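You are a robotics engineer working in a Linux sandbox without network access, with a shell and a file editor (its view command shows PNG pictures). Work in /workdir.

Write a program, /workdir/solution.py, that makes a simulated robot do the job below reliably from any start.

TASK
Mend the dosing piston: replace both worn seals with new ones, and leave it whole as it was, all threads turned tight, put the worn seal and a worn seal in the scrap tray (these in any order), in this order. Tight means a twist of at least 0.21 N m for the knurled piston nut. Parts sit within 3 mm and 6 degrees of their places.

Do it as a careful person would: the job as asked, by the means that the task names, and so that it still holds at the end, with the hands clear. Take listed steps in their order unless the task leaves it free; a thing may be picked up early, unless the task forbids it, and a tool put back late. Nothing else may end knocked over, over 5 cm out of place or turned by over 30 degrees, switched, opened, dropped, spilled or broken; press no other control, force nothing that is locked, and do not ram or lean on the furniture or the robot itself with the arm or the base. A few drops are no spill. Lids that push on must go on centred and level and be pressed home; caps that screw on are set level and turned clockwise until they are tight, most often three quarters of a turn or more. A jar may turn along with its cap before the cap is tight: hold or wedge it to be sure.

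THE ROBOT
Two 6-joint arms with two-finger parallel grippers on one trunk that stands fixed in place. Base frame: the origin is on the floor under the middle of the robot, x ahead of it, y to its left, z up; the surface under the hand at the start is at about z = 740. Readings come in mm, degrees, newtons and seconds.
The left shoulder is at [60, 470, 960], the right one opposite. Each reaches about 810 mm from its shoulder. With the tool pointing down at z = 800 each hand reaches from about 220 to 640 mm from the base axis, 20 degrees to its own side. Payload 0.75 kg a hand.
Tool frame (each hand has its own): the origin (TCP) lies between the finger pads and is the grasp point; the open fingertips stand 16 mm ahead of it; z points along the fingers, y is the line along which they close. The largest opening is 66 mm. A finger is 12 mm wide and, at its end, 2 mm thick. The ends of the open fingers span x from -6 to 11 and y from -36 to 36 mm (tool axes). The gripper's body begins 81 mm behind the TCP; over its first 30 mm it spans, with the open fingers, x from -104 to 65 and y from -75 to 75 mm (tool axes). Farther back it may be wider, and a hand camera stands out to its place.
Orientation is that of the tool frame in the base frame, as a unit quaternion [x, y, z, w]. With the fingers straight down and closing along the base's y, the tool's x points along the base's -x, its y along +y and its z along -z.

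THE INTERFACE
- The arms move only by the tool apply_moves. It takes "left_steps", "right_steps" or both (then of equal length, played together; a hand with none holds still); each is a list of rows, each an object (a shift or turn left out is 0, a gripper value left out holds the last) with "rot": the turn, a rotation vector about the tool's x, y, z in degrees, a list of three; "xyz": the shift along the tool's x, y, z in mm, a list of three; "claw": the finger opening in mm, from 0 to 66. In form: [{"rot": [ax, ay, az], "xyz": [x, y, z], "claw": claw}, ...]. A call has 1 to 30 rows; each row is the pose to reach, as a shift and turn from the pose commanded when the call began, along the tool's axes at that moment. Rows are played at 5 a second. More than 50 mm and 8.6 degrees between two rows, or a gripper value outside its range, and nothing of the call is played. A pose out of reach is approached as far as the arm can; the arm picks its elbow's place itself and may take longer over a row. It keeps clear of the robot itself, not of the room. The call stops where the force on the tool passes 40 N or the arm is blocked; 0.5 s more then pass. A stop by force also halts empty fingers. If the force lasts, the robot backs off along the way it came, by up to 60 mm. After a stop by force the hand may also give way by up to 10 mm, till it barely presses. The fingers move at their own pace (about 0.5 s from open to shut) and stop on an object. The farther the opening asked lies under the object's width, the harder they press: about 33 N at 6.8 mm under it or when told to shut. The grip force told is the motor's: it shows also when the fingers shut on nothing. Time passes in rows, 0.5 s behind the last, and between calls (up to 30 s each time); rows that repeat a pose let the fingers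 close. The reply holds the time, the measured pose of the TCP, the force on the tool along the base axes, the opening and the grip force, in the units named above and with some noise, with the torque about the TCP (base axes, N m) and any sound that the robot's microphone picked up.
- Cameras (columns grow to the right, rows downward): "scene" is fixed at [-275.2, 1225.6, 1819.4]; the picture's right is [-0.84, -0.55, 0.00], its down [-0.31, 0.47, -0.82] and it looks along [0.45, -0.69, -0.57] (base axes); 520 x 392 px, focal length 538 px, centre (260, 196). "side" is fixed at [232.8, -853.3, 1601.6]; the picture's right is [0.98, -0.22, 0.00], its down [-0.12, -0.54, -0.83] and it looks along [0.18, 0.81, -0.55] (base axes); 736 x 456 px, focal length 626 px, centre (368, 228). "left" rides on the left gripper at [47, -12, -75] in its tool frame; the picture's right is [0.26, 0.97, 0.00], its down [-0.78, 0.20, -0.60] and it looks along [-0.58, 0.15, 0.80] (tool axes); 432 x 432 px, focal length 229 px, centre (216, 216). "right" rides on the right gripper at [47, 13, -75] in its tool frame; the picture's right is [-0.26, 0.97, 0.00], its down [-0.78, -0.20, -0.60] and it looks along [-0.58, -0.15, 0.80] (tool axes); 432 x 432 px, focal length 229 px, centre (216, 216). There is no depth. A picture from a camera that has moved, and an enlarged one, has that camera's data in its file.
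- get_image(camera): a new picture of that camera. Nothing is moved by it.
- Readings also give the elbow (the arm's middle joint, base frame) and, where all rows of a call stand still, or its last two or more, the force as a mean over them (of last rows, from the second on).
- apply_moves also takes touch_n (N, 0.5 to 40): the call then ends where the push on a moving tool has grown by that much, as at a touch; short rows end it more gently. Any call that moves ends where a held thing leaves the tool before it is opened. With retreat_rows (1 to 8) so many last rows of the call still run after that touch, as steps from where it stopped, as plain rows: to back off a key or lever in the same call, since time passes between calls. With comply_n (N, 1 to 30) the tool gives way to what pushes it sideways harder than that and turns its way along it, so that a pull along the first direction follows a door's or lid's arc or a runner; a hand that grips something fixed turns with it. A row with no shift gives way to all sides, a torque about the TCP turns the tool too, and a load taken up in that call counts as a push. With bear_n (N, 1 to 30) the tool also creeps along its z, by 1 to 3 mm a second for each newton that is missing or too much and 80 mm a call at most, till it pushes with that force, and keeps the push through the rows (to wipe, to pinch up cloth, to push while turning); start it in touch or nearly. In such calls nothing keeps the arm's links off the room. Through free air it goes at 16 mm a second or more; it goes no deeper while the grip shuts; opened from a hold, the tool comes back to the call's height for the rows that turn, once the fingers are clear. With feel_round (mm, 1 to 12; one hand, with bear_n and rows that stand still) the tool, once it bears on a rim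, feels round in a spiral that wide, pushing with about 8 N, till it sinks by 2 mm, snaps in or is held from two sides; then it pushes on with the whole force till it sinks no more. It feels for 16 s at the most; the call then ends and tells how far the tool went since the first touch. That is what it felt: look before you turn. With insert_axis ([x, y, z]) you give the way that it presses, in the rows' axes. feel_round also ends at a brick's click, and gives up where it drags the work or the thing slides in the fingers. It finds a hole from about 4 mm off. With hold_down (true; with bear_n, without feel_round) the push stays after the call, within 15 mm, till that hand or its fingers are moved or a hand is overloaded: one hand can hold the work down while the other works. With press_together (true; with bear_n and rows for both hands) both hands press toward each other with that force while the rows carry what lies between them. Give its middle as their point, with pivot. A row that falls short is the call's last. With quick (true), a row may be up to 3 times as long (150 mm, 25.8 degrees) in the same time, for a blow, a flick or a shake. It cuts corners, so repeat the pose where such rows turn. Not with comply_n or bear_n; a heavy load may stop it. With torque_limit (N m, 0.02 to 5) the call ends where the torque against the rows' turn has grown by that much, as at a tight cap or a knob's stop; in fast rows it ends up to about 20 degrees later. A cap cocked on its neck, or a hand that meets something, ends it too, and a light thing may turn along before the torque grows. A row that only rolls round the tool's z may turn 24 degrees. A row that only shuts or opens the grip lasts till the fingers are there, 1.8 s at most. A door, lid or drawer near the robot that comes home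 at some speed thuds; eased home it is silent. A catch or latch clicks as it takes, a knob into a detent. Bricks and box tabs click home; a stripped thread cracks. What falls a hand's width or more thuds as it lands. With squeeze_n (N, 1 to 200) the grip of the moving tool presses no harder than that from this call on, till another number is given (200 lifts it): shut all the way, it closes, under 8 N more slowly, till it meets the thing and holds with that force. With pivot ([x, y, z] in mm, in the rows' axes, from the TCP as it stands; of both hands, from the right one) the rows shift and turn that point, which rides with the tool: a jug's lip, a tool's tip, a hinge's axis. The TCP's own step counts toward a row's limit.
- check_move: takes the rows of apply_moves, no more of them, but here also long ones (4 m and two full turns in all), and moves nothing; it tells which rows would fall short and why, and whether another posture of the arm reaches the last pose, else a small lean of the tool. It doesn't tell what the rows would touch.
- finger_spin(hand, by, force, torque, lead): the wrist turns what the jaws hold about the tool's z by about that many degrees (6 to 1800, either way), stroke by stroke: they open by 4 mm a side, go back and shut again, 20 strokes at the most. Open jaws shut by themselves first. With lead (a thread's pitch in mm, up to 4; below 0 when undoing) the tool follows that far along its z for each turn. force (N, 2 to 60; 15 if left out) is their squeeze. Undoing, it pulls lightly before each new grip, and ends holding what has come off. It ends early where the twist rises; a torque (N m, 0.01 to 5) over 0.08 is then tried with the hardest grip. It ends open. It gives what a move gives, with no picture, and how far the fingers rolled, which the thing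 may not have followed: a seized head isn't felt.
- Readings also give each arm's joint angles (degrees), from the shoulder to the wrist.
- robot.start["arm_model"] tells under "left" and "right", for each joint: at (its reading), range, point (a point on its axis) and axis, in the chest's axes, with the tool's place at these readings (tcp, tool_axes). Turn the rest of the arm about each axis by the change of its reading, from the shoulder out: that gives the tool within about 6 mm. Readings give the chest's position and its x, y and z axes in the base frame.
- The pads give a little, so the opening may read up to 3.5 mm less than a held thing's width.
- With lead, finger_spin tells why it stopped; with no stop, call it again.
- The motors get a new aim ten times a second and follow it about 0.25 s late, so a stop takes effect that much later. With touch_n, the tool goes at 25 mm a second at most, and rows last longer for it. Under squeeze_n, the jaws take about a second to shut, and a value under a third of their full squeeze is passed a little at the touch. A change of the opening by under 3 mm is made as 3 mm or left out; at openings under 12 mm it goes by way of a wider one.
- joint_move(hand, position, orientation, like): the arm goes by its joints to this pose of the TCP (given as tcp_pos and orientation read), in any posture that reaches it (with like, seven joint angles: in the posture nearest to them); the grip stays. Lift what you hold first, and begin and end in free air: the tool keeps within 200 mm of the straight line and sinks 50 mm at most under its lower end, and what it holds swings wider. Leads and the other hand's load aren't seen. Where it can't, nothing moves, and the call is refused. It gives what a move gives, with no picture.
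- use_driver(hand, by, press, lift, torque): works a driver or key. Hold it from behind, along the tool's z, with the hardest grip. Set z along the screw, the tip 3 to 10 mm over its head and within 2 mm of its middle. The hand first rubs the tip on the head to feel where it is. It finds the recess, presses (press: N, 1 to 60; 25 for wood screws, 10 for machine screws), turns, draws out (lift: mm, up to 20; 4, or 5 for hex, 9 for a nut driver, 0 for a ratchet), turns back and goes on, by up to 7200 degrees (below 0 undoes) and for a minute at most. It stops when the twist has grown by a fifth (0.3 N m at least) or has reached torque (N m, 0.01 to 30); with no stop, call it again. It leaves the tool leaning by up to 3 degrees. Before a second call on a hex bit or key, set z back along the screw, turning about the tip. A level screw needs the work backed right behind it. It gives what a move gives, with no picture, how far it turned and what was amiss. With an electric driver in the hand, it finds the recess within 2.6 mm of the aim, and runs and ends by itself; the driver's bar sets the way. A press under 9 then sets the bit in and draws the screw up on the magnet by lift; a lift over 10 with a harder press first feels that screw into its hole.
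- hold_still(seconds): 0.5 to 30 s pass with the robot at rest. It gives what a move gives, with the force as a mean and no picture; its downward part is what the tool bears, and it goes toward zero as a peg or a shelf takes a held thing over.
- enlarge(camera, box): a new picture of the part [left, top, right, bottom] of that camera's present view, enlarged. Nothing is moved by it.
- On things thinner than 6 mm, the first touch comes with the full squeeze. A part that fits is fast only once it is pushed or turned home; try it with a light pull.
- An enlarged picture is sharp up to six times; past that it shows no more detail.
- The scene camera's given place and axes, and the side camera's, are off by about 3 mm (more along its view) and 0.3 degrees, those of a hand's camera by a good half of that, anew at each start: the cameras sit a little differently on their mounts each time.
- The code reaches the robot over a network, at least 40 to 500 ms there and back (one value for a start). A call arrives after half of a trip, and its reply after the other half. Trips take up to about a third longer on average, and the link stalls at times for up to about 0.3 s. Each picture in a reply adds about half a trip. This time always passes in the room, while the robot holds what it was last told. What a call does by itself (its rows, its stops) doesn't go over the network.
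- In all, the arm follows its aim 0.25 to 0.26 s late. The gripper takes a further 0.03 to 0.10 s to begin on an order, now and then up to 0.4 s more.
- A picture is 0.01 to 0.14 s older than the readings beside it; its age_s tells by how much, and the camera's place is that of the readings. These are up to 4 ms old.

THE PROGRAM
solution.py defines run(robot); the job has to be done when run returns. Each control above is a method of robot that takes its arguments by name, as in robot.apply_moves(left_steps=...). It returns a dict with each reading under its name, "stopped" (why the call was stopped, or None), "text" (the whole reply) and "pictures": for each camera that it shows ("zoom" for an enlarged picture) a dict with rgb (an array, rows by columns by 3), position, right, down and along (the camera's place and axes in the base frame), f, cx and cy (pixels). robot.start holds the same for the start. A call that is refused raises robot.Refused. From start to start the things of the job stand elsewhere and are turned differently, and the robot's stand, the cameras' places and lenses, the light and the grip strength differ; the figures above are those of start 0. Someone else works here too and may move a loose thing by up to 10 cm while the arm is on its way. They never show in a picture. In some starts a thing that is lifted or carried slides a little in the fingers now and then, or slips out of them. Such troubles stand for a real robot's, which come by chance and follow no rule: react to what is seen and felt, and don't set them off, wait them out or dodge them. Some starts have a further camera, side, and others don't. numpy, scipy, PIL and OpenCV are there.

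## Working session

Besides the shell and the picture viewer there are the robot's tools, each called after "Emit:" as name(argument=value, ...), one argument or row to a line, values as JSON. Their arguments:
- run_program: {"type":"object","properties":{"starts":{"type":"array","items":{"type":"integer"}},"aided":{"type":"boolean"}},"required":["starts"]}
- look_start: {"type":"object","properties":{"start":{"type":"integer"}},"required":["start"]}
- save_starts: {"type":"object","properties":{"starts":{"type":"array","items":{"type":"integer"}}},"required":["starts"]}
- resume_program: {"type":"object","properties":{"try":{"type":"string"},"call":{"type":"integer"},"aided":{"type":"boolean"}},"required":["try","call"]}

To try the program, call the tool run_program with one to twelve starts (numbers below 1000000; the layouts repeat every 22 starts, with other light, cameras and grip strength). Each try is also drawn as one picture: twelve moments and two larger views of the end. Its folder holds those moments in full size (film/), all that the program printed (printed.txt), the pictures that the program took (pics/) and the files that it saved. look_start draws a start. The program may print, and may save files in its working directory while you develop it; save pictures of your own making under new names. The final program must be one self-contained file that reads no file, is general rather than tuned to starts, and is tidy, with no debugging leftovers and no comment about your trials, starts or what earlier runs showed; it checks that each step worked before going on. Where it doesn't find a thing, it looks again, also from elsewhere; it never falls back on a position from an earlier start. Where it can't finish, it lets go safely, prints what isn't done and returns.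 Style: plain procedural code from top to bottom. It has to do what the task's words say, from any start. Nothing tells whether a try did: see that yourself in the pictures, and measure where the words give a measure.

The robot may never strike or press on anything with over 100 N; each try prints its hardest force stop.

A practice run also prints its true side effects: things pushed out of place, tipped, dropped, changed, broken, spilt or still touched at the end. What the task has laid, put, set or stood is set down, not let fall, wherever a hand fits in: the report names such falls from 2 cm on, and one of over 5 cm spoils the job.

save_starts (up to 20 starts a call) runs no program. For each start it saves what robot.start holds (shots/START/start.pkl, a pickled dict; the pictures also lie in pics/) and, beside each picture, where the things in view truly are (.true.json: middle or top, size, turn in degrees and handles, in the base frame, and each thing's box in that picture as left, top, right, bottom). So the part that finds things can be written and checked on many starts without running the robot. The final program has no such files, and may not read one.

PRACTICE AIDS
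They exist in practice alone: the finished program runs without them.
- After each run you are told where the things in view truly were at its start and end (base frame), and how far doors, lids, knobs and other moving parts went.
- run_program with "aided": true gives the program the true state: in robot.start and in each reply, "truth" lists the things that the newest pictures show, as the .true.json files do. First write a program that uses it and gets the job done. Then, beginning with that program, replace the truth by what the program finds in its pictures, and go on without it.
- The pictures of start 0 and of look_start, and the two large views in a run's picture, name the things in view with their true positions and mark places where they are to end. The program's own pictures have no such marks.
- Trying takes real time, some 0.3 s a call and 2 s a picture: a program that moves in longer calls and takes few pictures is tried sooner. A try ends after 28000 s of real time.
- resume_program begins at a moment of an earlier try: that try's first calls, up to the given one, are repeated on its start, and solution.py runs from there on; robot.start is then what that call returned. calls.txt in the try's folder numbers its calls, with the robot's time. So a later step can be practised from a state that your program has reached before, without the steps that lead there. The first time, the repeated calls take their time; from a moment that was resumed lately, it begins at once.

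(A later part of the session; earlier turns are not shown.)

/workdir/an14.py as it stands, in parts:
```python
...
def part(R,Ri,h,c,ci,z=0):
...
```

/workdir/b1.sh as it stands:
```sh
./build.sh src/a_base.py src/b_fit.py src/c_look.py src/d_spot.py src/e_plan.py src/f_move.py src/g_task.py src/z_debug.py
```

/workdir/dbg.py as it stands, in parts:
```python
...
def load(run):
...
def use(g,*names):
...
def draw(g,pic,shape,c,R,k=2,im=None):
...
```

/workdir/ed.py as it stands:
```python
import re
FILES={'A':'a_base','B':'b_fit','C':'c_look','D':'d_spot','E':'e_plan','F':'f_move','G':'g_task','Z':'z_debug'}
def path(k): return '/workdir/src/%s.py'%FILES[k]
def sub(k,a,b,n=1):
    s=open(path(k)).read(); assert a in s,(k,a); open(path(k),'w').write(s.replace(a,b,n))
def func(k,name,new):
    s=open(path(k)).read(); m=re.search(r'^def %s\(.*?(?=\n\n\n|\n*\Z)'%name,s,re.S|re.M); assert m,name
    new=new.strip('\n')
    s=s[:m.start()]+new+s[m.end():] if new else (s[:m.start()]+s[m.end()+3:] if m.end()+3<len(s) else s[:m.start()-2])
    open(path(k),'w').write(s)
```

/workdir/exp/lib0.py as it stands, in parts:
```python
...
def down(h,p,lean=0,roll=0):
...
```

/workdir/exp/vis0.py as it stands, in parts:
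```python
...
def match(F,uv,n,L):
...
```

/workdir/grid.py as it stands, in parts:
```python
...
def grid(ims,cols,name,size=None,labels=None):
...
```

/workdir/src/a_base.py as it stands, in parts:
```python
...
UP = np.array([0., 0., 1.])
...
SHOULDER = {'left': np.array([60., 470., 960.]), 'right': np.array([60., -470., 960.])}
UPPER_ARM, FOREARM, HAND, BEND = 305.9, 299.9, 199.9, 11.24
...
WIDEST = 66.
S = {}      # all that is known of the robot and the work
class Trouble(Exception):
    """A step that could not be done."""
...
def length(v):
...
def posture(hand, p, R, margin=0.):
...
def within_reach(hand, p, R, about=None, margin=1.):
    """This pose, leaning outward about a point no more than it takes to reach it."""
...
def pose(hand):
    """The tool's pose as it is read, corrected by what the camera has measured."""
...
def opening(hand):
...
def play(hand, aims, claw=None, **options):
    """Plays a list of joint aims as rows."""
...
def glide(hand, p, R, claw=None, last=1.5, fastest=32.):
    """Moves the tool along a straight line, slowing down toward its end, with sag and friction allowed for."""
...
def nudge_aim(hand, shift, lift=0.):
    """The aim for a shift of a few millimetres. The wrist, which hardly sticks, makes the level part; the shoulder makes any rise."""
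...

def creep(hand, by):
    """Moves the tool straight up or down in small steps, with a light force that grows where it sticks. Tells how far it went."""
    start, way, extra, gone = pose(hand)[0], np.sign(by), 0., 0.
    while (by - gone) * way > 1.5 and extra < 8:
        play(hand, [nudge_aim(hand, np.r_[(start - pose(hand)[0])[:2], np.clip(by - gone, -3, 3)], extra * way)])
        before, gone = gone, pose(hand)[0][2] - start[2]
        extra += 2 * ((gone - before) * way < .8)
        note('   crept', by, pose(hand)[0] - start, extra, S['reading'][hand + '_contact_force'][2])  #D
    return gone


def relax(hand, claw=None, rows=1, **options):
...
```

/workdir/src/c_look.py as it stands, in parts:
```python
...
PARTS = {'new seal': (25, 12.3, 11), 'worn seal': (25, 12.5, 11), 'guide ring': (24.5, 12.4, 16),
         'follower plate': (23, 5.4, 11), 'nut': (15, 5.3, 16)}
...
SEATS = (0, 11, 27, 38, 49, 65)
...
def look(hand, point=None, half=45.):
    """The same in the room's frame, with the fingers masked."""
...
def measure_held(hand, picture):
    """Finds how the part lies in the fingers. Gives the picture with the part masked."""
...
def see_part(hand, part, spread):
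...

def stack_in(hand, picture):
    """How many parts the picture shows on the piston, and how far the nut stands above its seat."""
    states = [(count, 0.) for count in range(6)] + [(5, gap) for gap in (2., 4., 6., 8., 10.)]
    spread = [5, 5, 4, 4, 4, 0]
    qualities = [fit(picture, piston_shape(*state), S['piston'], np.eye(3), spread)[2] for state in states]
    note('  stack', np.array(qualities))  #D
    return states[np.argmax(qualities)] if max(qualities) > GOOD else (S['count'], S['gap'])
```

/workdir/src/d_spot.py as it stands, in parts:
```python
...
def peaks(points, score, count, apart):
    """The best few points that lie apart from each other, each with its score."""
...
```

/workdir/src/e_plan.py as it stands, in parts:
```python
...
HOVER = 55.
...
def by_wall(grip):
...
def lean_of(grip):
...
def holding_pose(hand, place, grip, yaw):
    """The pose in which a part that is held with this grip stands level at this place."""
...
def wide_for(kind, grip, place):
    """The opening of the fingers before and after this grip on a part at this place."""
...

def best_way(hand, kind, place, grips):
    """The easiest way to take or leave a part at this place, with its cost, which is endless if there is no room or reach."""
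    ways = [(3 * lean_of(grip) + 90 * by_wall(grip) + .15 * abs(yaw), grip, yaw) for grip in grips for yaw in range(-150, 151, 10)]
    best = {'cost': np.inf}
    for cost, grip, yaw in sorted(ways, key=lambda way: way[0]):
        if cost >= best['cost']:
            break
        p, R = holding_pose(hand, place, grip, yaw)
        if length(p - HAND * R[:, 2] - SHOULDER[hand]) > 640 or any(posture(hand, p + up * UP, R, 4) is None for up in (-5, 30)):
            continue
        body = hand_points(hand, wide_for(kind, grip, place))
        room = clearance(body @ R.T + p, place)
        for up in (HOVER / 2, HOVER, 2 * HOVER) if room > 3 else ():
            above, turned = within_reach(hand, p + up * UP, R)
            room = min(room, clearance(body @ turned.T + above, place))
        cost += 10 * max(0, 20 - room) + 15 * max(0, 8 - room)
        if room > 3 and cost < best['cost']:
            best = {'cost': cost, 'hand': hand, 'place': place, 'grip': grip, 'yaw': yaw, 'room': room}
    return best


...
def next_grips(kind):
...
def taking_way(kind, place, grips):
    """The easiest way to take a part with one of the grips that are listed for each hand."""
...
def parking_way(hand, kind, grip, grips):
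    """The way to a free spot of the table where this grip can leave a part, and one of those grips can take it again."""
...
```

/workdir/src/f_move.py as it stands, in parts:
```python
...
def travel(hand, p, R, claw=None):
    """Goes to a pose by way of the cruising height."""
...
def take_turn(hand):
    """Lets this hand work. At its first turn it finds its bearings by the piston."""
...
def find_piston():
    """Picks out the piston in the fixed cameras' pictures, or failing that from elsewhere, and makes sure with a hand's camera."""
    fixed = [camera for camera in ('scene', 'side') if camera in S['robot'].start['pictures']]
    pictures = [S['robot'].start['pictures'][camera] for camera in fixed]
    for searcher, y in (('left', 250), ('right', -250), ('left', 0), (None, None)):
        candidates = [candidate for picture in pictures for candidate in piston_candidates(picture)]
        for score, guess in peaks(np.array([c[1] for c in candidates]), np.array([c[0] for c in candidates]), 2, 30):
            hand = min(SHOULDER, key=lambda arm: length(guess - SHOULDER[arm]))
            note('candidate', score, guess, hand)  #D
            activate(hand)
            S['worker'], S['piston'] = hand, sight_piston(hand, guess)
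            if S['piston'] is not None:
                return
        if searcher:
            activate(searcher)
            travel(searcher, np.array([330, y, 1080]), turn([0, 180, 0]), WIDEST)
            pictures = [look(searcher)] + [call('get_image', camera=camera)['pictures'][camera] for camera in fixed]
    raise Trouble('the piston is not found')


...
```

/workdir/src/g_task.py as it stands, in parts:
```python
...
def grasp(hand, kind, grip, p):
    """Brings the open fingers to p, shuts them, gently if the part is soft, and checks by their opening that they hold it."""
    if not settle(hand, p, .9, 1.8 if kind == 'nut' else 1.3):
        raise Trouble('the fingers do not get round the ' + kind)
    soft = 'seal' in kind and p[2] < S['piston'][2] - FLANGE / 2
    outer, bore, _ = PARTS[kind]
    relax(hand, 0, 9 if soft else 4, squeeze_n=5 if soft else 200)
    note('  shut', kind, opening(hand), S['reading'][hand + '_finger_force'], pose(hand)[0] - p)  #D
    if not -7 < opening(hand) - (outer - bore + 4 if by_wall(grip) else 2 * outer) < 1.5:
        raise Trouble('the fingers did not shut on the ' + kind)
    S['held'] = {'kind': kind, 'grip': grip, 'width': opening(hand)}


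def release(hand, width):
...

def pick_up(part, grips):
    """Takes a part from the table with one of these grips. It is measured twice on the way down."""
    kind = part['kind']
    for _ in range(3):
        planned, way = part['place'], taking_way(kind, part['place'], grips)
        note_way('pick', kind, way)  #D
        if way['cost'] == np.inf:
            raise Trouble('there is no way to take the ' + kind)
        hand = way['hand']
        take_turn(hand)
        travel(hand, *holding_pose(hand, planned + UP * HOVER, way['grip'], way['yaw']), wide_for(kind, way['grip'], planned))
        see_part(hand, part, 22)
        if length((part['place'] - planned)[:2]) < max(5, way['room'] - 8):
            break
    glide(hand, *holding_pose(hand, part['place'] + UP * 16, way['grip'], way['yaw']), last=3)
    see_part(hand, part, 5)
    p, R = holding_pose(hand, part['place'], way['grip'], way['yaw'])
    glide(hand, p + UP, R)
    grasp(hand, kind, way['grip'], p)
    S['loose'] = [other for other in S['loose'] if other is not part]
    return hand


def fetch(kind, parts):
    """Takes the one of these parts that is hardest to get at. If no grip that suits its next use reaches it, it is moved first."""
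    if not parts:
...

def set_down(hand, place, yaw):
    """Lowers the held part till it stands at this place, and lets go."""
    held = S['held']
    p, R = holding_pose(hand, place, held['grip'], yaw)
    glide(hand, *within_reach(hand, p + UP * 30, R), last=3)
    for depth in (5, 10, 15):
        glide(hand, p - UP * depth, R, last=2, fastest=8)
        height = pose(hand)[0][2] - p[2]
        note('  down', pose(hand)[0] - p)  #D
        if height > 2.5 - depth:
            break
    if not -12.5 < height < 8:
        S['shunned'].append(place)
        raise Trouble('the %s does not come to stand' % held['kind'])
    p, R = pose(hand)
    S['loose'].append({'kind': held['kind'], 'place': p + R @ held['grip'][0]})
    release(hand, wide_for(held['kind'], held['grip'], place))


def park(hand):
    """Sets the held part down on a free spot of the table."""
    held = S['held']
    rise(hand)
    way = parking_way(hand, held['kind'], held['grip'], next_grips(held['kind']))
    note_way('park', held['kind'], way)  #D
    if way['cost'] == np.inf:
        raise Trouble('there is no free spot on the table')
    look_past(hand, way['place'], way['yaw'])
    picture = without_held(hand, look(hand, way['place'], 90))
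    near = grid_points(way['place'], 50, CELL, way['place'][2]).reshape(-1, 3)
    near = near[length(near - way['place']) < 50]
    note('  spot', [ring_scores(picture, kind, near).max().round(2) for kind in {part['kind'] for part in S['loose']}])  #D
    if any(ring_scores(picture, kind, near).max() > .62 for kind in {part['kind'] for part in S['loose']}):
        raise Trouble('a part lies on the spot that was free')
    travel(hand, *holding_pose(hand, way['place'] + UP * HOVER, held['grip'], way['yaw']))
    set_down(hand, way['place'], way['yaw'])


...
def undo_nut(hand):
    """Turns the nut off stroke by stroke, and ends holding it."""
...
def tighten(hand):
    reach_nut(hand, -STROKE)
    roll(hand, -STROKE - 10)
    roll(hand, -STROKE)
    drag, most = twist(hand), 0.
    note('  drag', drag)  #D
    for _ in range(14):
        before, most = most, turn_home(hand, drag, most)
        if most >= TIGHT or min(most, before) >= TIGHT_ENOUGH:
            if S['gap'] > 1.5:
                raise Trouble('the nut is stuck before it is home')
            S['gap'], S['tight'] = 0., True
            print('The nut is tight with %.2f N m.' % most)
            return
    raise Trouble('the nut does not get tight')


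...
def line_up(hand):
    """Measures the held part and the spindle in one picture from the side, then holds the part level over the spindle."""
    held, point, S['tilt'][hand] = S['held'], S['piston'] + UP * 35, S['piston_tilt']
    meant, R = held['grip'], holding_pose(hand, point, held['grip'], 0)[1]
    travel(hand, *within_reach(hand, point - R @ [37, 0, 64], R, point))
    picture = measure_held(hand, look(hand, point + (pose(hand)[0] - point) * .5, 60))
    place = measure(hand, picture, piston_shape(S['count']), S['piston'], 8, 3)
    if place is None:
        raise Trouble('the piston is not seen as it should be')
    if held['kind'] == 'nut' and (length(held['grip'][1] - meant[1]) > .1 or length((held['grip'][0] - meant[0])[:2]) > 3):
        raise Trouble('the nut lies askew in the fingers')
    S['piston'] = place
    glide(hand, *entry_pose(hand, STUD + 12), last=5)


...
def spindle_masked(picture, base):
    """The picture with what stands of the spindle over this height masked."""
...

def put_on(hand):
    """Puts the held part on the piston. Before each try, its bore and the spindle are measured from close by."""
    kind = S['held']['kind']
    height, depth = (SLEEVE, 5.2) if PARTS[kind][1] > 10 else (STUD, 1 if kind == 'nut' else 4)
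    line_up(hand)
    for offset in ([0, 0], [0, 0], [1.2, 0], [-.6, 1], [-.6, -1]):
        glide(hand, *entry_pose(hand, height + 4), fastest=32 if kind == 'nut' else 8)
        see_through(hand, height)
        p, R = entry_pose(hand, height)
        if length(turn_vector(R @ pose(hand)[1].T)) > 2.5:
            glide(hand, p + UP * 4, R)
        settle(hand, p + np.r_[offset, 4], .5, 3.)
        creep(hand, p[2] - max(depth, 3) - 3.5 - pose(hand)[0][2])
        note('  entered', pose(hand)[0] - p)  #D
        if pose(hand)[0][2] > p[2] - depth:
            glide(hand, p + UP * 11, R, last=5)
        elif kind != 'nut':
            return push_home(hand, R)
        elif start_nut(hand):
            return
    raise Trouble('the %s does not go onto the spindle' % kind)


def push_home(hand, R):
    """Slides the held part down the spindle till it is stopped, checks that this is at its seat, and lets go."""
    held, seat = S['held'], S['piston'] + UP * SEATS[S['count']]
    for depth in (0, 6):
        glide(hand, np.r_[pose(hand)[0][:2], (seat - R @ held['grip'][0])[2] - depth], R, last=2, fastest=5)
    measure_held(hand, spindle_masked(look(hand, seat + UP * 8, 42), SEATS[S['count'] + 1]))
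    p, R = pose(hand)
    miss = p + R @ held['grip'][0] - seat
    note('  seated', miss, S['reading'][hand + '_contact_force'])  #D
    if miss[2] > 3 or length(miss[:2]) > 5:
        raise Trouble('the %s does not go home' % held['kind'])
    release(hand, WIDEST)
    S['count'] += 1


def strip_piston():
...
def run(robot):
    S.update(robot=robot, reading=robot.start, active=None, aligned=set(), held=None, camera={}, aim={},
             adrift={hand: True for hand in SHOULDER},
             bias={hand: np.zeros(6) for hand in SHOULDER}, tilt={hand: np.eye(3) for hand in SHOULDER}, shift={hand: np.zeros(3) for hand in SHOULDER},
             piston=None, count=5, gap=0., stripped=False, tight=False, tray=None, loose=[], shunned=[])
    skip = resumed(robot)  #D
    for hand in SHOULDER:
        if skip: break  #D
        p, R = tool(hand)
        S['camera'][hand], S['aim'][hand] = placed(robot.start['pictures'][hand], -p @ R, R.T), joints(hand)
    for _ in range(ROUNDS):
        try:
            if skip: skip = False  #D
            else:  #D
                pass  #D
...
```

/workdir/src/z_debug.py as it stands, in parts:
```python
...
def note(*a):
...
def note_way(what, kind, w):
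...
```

```bash
cd /workdir; grep -B3 "TROUBLE" runs/02[2-4]_start*/log.txt | grep -v "024_start21\|024_start5\|measure \[\|spot\|leaflet\| tray" | sed 's/  */ /g; s/runs\///; s/log.txt//' | cut -c1-150 | head -40; grep -n -B6 -A3 "out of reach" runs/024_start5/log.txt | head -24 | cut -c1-140; cat runs/024_start5/printed.txt | head -3
```

```text
022_start1/- 172 257.5 CHECKPOINT build 0
022_start1/- 172 257.5 PICK new seal left [549. 209. 740.] cost 56 lean -6 yaw -100 room 17
022_start1/- 176 267.7 measure failed [ 1.17 -31.32 7.97] [-0.34 0.27] 0.26
022_start1/: 176 267.7 TROUBLE the new seal is not where it was
--
022_start11/- 93 162.0 crept 11 5.0
022_start11/- 94 163.6 crept 11 5.5
022_start11/- 98 169.1 nut [-2.17 0.36 6.19] 0.19 [-3.57 1.52 36.08] [-1.13 -0.85]
022_start11/: 98 169.1 TROUBLE the nut is not seen
--
022_start11/- 128 250.5 settled 1 [ 0.35 -0.81 -0.03]
022_start11/- 129 252.0 shut follower plate 45.0 33.3 [ 0.45 -0.71 -0.03]
022_start11/: 130 253.8 TROUBLE the follower plate does not come off
--
022_start11/- 307 543.6 PICK new seal left [380. 126. 740.] cost 0 lean 0 yaw 0 room 24
022_start11/- 312 553.0 measure failed [ 3.93 -1.47 4.44] [ 0.25 -0.61] 0.03
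022_start11/: 312 553.0 TROUBLE the new seal is not where it was
--
022_start16/- 316 461.8 settled 0 [-0.45 0.33 0.84]
022_start16/- 317 463.2 shut follower plate 43.2 32.9 [-0.35 0.43 1.04]
022_start16/- 318 464.5 STOPPED stopped in row 2 (left hand): the held thing left the tool; the commanded pose is now the measured one []
022_start16/: 318 464.5 TROUBLE the follower plate slipped out of the fingers
--
--
--
--
--
--
--
--
--
--
--
--
--
024_start3/- 112 174.1 HEARD ['heard: thud']
024_start3/- 112 175.3 STOPPED stopped in row 3 (left hand): the held thing left the tool; the commanded pose is now the measured one []
024_start3/: 112 175.3 TROUBLE the follower plate slipped out of the fingers
--
024_start3/- 182 298.4 CHECKPOINT build 0
170- 284  566.7   spotted nut [310.98  66.29 744.64] 0.91
171- 284  566.7   spotted worn seal [262.98 128.29 744.64] 0.88
172- 284  566.7   spotted worn seal [264.98 292.29 744.64] 0.86
173- 284  566.7 CHECKPOINT build 2
174- 284  566.7 PICK new seal left [451.  10. 745.] cost 23 lean 8 yaw 0 room 53
175- 287  575.8   measure [ 8.77 -4.3  -2.13] [0.72 0.26] 0.8 [ 3.66 -2.19  3.25]
176: 287  575.8 TROUBLE a pose is out of reach
177- 293  585.2   stack [0.42 0.46 0.56 0.43 0.24 0.21 0.22 0.21 0.26 0.24 0.23]
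178- 293  585.2   measure [-0.26  0.17 -1.82] [-0.41 -0.49] 0.56 [ 3.95 -0.84  3.2 ]
179- 299  605.7   leaflet 417 [155.43 -23.08   0.  ] 1.0 250.03
--
183- 299  605.7   spotted follower plate [260.72 210.46 742.82] 0.95
184- 299  605.7   spotted worn seal [262.72 130.46 742.82] 0.88
185- 299  605.7   spotted worn seal [260.72 294.46 742.82] 0.87
186- 299  605.7 CHECKPOINT build 2
187- 299  605.7 PICK new seal left [451.  10. 743.] cost 18 lean 6 yaw 0 room 51
188- 302  615.1   measure [ 9.11 -4.35  0.1 ] [1.03 0.71] 0.81 [ 3.79 -2.09  3.24]
189: 302  615.1 TROUBLE a pose is out of reach
190- 308  624.3   stack [0.49 0.51 0.57 0.44 0.26 0.22 0.23 0.23 0.23 0.21 0.23]
191- 308  624.3   measure [0.37 0.03 1.48] [0.49 0.52] 0.57 [ 3.91 -1.56  3.22]
192- 314  644.5   leaflet 438 [155.48 -26.08   0.  ] 1.0 251.03
--
196- 314  644.5   spotted follower plate [263.08 208.5  744.3 ] 0.92
197- 314  644.5   spotted worn seal [263.08 126.5  744.3 ] 0.88
Trouble: the new seal does not go home. Taking stock again.
Trouble: the new seal is not where it was. Taking stock again.
Trouble: a pose is out of reach. Taking stock again.
```

```bash
cd /workdir; cat > an26.py <<'EOF'
import pickle,sys,re,glob,numpy as np
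for d in sorted(glob.glob('runs/02[24]_start*')):
    L=pickle.load(open(d+'/log.pkl','rb'))['log']
    out=[]
    for l in open(d+'/log.txt'):
        m=re.match(r'\s*(\d+)\s+\S+\s+shut (worn seal|guide ring|follower plate) (\S+) (\S+)',l)
        if m and float(m[4])>20 and int(m[1])<220:
            n=int(m[1]); 
            h='left' if L[n-1][1].get('left_steps') else 'right'
            seq=[(L[k][2].get(h+'_gripper_width'),L[k][2].get(h+'_contact_force')) for k in range(n-1,n+3) if 'clock' in L[k][2]]
            out.append('%s %s F%s'%(m[2][0],[s[0] for s in seq][:3],seq[1][1][2]))
    print(d[5:],'; '.join(out))
EOF
python3 an26.py; sed -n 92,135p runs/024_start5/log.txt | grep -v "spotted\|leaflet\| tray" | sed 's/  */ /g'| cut -c1-120
```

```text
022_start1 f [45.4, 45.4, 45.4] F-3.8; w [48.6, 48.6, 48.6] F-2.4; g [47.7, 47.7, 47.7] F-2.8; w [48.6, 48.6, 48.6] F-1.9
022_start11 f [45.0, 43.5, 43.2] F-19.3; f [43.2, 43.2, 43.2] F-3.4; w [48.3, 48.3, 48.3] F-1.6
022_start16 f [43.2, 43.2, 43.2] F-3.1; w [46.4, 46.4, 46.4] F-1.9; g [45.6, 45.6, 45.6] F-1.0; w [46.8, 46.8, 46.8] F-1.6
022_start7 f [44.0, 44.0, 44.0] F-3.8; w [47.2, 47.2, 47.2] F-1.9; g [46.2, 46.2, 46.2] F-3.2; w [47.2, 47.2, 47.2] F-2.9; g [46.0, 46.0, 46.0] F-2.6
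024_start0 f [45.1, 45.1, 45.1] F-1.8; w [48.7, 48.7, 48.7] F-1.7; g [47.8, 47.8, 47.8] F-1.9; w [48.7, 48.7, 48.7] F-1.5
024_start2 f [43.6, 43.3, 43.3] F-3.1; w [47.1, 47.1, 47.1] F-1.9; g [46.2, 46.2, 46.2] F-2.1; w [47.1, 47.1, 47.1] F-1.6
024_start21 f [45.0, 45.0, 45.0] F-3.6; w [48.5, 48.5, 48.5] F-1.0; g [47.5, 47.5, 47.5] F-2.0; w [48.5, 48.5, 48.5] F-2.5
024_start3 f [44.6, 44.6, 44.6] F-3.5; w [48.0, 48.0, 48.0] F-2.7; g [47.0, 47.0, 47.0] F-3.4; w [48.0, 48.0, 48.0] F-2.2
024_start5 f [44.7, 44.7, 44.7] F-2.7; w [48.4, 48.4, 48.4] F-2.9; g [47.3, 47.3, 47.3] F-2.4; w [48.1, 48.1, 48.1] F-1.9; g [47.3, 47.3, 47.3] F-2.5
024_start8 f [44.5, 44.5, 44.5] F-4.1; w [47.8, 47.8, 47.8] F-2.1; g [47.1, 47.1, 47.1] F-2.2; w [47.6, 47.5, 47.5] F-2.4
 168 334.8 measure [ 0.43 -0.05 0.24] [0.14 0.06] 0.84 [ 3.15 -2.81 3.29]
 170 338.7 settled 1 [-0.1 0.63 -0.41]
 171 341.5 shut new seal 47.3 4.3 [ 0.3 0.23 -0.61]
 175 348.4 held [ 3.33 0.41 19.23] [-0.84 0.41 1.43] [-4.95 0.6 ] 0.78
 175 348.4 measure [ 0.47 0.39 -1.19] [ 0.19 -0.12] 0.71 [ 3.7 -2.21 3.26]
 178 354.0 held [ 4.18 0.14 17.6 ] [ 0.85 -0.27 -1.63] [-6.16 0.27] 0.82
 178 354.0 through [0.61 0.86 0.12] [0.33 0.18] 0.76
 181 358.7 settled 3 [-0.21 -0.12 -0.38]
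 182 361.0 crept -12.32 -12.0
 182 361.0 entered [ 0.49 -0.62 -8.38]
 185 365.0 held [ 5.1 0.15 15.17] [ 0.92 0.02 -2.43] [-6.63 0.01] 0.74
 185 365.0 seated [0.51 0.38 0.84] [-1.8, 2.0, 8.0]
 191 373.2 stack [0.46 0.67 0.38 0.4 0.25 0.24 0.24 0.24 0.25 0.22 0.26]
 191 373.2 measure [-0.92 -0.63 1.74] [-0.01 0.6 ] 0.68 [ 4.32 -2.63 3.26]
 191 373.2 CHECKPOINT build 1
 191 373.2 PICK guide ring left [350. 2. 744.] cost 0 lean 0 yaw 0 room 26
 194 381.4 measure [ 0.99 -1.31 0.88] [-0.19 -0.29] 0.63 [ 4.19 -2.31 3.25]
 196 384.1 measure [0.29 0.09 0.07] [ 0.01 -0.07] 0.69 [ 4.13 -2.28 3.25]
 198 387.9 settled 1 [-0.06 0.27 -0.06]
 199 389.8 shut guide ring 47.3 33.0 [-0.36 -0.23 -0.86]
 203 395.8 held [ 2.8 0.13 18.75] [-0.7 0.13 -0.37] [ 0.16 -0.13] 0.67
 203 395.8 measure [ 0.32 -0.92 0.51] [0.19 0.52] 0.72 [ 4.52 -3.15 3.28]
 206 400.6 held [ 2.91 0.1 18.67] [ 0.11 -0.02 -0.08] [-0.17 -0. ] 0.73
 206 400.6 through [0.18 0.53 0.09] [-0.04 -0.27] 0.68
 209 405.5 settled 3 [ 0.06 -0.21 -0.45]
 210 407.4 crept -12.25 -12.7
 210 407.4 entered [ 0.06 -0.41 -9.15]
 213 410.9 held [ 2.99 0.16 18.64] [ 0.08 0.05 -0.03] [ 0.3 -0.33] 0.72
 213 410.9 seated [ 0.86 -0.21 -0.12] [-1.8, 2.1, 15.4]
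 219 419.2 stack [0.44 0.45 0.57 0.39 0.26 0.23 0.22 0.23 0.22 0.23 0.23]
 219 419.2 measure [-1.53 0.95 -0.18] [-1. -1.39] 0.56 [ 4.18 -0.92 3.2 ]
 219 419.2 CHECKPOINT build 2
 219 419.2 PICK new seal left [446. 40. 743.] cost 0 lean 0 yaw 0 room 47
 222 427.6 measure [ 4.21 -0.03 1.01] [0.34 0.65] 0.79 [ 4.42 -1.61 3.22]
 224 430.4 measure [-0.36 -0.99 -0.21] [0.49 0.28] 0.86 [ 4.29 -2.16 3.25]
 226 434.3 settled 1 [-0.26 -0.07 -0.81]
 227 437.2 shut new seal 46.8 4.1 [ 0.64 -1.07 1.39]
 231 443.1 held [ 4.56 0.6 19.79] [1.06 0.6 2.27] [ 0.85 -0.4 ] 0.74
 231 443.1 measure [ 0.74 -0.79 2.03] [0.48 1.11] 0.61 [ 4.54 -2.07 3.24]
 234 448.0 held [ 5.21 0.39 18.56] [ 0.65 -0.21 -1.24] [-0.34 -0.63] 0.76
 234 448.0 through [ 1.46 -0.7 -0.25] [0.19 0.07] 0.57
 236 451.5 settled 2 [-0.45 0.01 -0.91]
 237 453.3 crept -11.79 -6.7
 238 455.1 crept -11.79 -7.9
```

```bash
cd /workdir; cat fits.py; python3 - <<'EOF'
import pickle
d=pickle.load(open('runs/024_start5/log.pkl','rb'))
print([(i,f['n'],round(f['best'][2],2)) for i,f in enumerate(d['fits']) if 215<f['n']<236])
EOF
```

```text
import sys
from dbg import *
use(globals(),'a_base','b_fit')
def show(run,sel,cols=3,size=500):
    D=load(run); ims=[];lab=[]
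    for n in sel:
        while not D['log'][n-1][3]: n-=1
        l=D['log'][n-1]; p=list(l[3].values())[0]; rgb=cv2.imdecode(p['rgb'],1); im=cv2.resize(rgb[:,:,::-1],None,fx=2,fy=2,interpolation=cv2.INTER_CUBIC); t=str(n)
        for f in D['fits']:
            if f['n']==n:
                pic=dict(f['cam'],rgb=rgb)
                if f['mask'] is not None: pic['mask']=cv2.imdecode(f['mask'],0)
                sh=dict(f['shape'],edges=f['shape']['edges'].astype(float))
                try: draw(globals(),pic,sh,f['best'][0],f['best'][1],2,im)
                except Exception as e: print(e)
                t+=' q%.2f'%f['best'][2]
        ims.append(im);lab.append(t)
    grid(ims,cols,'v/a.jpg',size,lab)
if __name__=='__main__':
    sel=[int(a) for a in sys.argv[2:]]; show(sys.argv[1],sel,min(4,len(sel)),400 if len(sel)>3 else 500)
[(68, 219, 0.44), (69, 219, 0.45), (70, 219, 0.57), (71, 219, 0.39), (72, 219, 0.26), (73, 219, 0.23), (74, 219, 0.22), (75, 219, 0.23), (76, 219, 0.22), (77, 219, 0.23), (78, 219, 0.23), (79, 219, 0.56), (80, 222, 0.79), (81, 224, 0.86), (82, 231, 0.74), (83, 231, 0.61), (84, 234, 0.76), (85, 234, 0.57)]
```

```bash
cd /workdir; python3 - <<'EOF'
from dbg import *
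use(globals(),'a_base','b_fit')
D=load('024_start5'); ims=[];lab=[]
for i in (79,83,85):
    f=D['fits'][i]; n=f['n']; p=list(D['log'][n-1][3].values())[0]; rgb=cv2.imdecode(p['rgb'],1); im=cv2.resize(rgb[:,:,::-1],None,fx=2,fy=2,interpolation=cv2.INTER_CUBIC)
    pic=dict(f['cam'],rgb=rgb)
    if f['mask'] is not None: pic['mask']=cv2.imdecode(f['mask'],0)
    draw(globals(),pic,dict(f['shape'],edges=f['shape']['edges'].astype(float)),f['best'][0],f['best'][1],2,im); ims.append(im); lab.append(str(n))
grid(ims,3,'v/a.jpg',600,lab)
EOF
```

```text
(no output)
```

View /workdir/v/a.jpg

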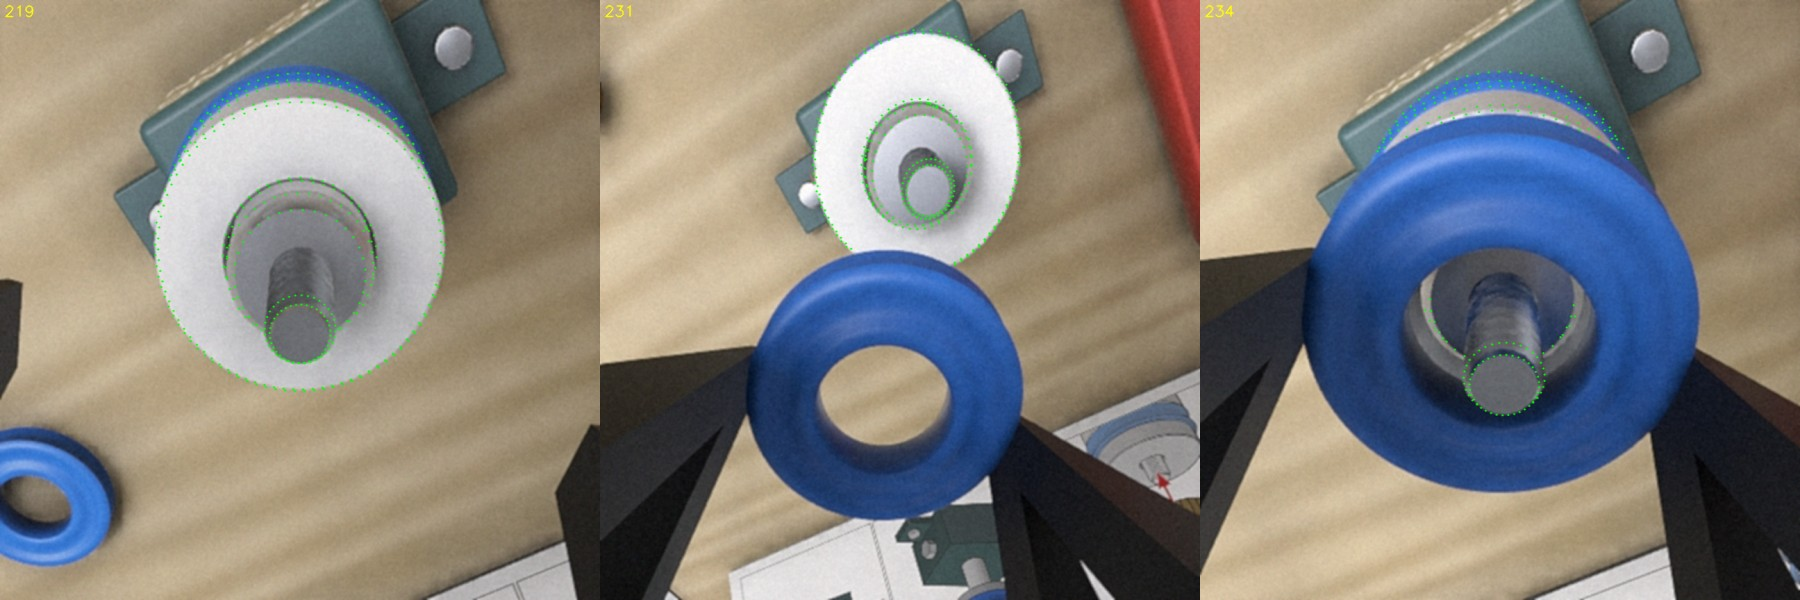

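```bash
cd /workdir; python3 - <<'EOF'
from ed import *
func('A','creep','''
def creep(hand, by):
    """Moves the tool straight up or down in small steps, with a light force that grows where it sticks. Tells how far it went."""
    start, way, extra, gone = pose(hand)[0], np.sign(by), 0., 0.
    while (by - gone) * way > 1.5 and extra < 8:
        play(hand, [nudge_aim(hand, np.r_[(start - pose(hand)[0])[:2], np.clip(by - gone, -3, 3)], extra * way)])
        step = (pose(hand)[0] - start)[2] - gone
        gone, extra = gone + step, extra + 2 if step * way < .8 else max(0, extra - (step * way > 2.5))
    note('   crept', by, pose(hand)[0] - start, extra, S['reading'][hand + '_contact_force'][2])  #D
    return gone
''')
sub('G',"S['held'] = {'kind': kind, 'grip': grip, 'width': opening(hand)}","S['held'] = {'kind': kind, 'meant': grip, 'grip': grip, 'width': opening(hand), 'baulked': False}")
func('G','pick_up','''
def pick_up(part, grips):
    """Takes a part from the table with one of these grips. It is measured twice on the way down."""
    kind = part['kind']
    for _ in range(3):
        planned, way = part['place'], taking_way(kind, part['place'], grips)
        note_way('pick', kind, way)  #D
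        if way['cost'] == np.inf:
            raise Trouble('there is no way to take the ' + kind)
        hand, grip, yaw = way['hand'], way['grip'], way['yaw']
        take_turn(hand)
        travel(hand, *holding_pose(hand, planned + UP * HOVER, grip, yaw), wide_for(kind, grip, planned))
        see_part(hand, part, 22)
        if length((part['place'] - planned)[:2]) < max(5, way['room'] - 8) and reaches(hand, *holding_pose(hand, part['place'], grip, yaw), 2):
            break
    S['failed'].append(way)
    glide(hand, *within_reach(hand, *holding_pose(hand, part['place'] + UP * 16, grip, yaw)), last=3)
    see_part(hand, part, 5)
    p, R = within_reach(hand, *holding_pose(hand, part['place'], grip, yaw))
    glide(hand, p + UP, R)
    grasp(hand, kind, grip, p)
    S['failed'].pop()
    S['loose'] = [other for other in S['loose'] if other is not part]
    return hand
''')
sub('E','''def best_way(hand, kind, place, grips):
    """The easiest way to take or leave a part at this place, with its cost, which is endless if there is no room or reach."""
    ways = [(3 * lean_of(grip) + 90 * by_wall(grip) + .15 * abs(yaw), grip, yaw) for grip in grips for yaw in range(-150, 151, 10)]
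''','''def reaches(hand, p, R, margin):
    """Tells whether the arm can go straight down to this pose, and a little farther."""
    return length(p - HAND * R[:, 2] - SHOULDER[hand]) < 640 and all(posture(hand, p + up * UP, R, margin) is not None for up in (-5, 30))


def best_way(hand, kind, place, grips):
    """The easiest way to take or leave a part at this place, with its cost, which is endless if there is no room or reach."""
    failed = [way['yaw'] for way in S['failed'] if way['hand'] == hand and length(way['place'] - place) < 25]
    ways = [(3 * lean_of(grip) + 90 * by_wall(grip) + .15 * abs(yaw) + 80 * sum(abs(yaw - other) < 35 for other in failed), grip, yaw)
            for grip in grips for yaw in range(-150, 151, 10)]
''')
sub('E',"if length(p - HAND * R[:, 2] - SHOULDER[hand]) > 640 or any(posture(hand, p + up * UP, R, 4) is None for up in (-5, 30)):","if not reaches(hand, p, R, 4):")
sub('G',"loose=[], shunned=[])","loose=[], shunned=[], failed=[])")
func('G','set_down','''
def set_down(hand, place, yaw):
    """Lowers the held part till it stands at this place, and lets go. A part that is stopped early at a second place too hangs low."""
    held = S['held']
    p, R = holding_pose(hand, place, held['meant'], yaw)
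    glide(hand, *within_reach(hand, p + UP * 30, R), last=3)
    glide(hand, *within_reach(hand, p + UP * 6, R), last=2, fastest=8)
    creep(hand, p[2] - 12 - pose(hand)[0][2])
    note('  down', pose(hand)[0] - p)  #D
    if pose(hand)[0][2] > p[2] + 8 and not held['baulked']:
        S['shunned'].append(place)
        held['baulked'] = True
        raise Trouble('the %s does not come to stand' % held['kind'])
    p, R = pose(hand)
    S['loose'].append({'kind': held['kind'], 'place': np.r_[(p + R @ held['meant'][0])[:2], place[2]]})
    release(hand, wide_for(held['kind'], held['meant'], place))
''')
sub('G',"way = parking_way(hand, held['kind'], held['grip'], next_grips(held['kind']))","way = parking_way(hand, held['kind'], held['meant'], next_grips(held['kind']))")
sub('G',"travel(hand, *holding_pose(hand, way['place'] + UP * HOVER, held['grip'], way['yaw']))","travel(hand, *holding_pose(hand, way['place'] + UP * HOVER, held['meant'], way['yaw']))")
sub('G',"""    meant, R = held['grip'], holding_pose(hand, point, held['grip'], 0)[1]
""","""    meant, R = held['meant'], holding_pose(hand, point, held['meant'], 0)[1]
""")
sub('G',"""        if pose(hand)[0][2] > p[2] - depth:
            glide""","""        if not has_entered(hand, height - depth):
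            glide""")
sub('G','''def put_on(hand):''','''def has_entered(hand, height):
    """Tells whether the held part is down to this height on the spindle. A seal can give way in its gentle grip, so it is measured."""
    (p, R), held = pose(hand), S['held']
    base = (p + R @ held['grip'][0] - S['piston'])[2]
    if base < height and held['kind'] == 'new seal':
        measure_held(hand, spindle_masked(look(hand, S['piston'] + UP * (base + 8), 42), base + PARTS['new seal'][2]))
        return (p + R @ held['grip'][0] - S['piston'])[2] < height + 2 and (R @ held['grip'][1])[2] > np.cos(np.radians(10))
    return base < height


def put_on(hand):''')
func('G','push_home','''
def push_home(hand, R):
    """Slides the held part down the spindle to its seat, and lets go."""
    held = S['held']
    seated = (S['piston'] - R @ held['grip'][0])[2] + SEATS[S['count']]
    creep(hand, max(-9, seated - pose(hand)[0][2]))
    for depth in (1, 6):
        if pose(hand)[0][2] > seated + 1.5:
            glide(hand, np.r_[pose(hand)[0][:2], seated - depth], R, last=2, fastest=5)
    note('  seated', pose(hand)[0][2] - seated, S['reading'][hand + '_contact_force'])  #D
    if pose(hand)[0][2] > seated + 5:
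        raise Trouble('the %s does not go home' % held['kind'])
    release(hand, WIDEST)
    S['count'] += 1
''')
sub('G',"""            if S['gap'] > 1.5:
                raise""","""            if S['gap'] > 1.5:
                undo_nut(hand)
                raise""")
sub('G',"the nut is stuck before it is home","the nut was stuck before it was home")
sub('C',"def stack_in(hand, picture):","def stack_in(picture):")
sub('F',"stack_in(hand, picture)","stack_in(picture)")
sub('F',"for score, guess in peaks(","for _, guess in peaks(")
sub('F',"note('candidate', score, guess, hand)","note('candidate', _, guess, hand)")
EOF
python3 final.py; bash b1.sh
```

```text
undefined set() unused {'_', 'run'}
1455 lines, longest 152
```

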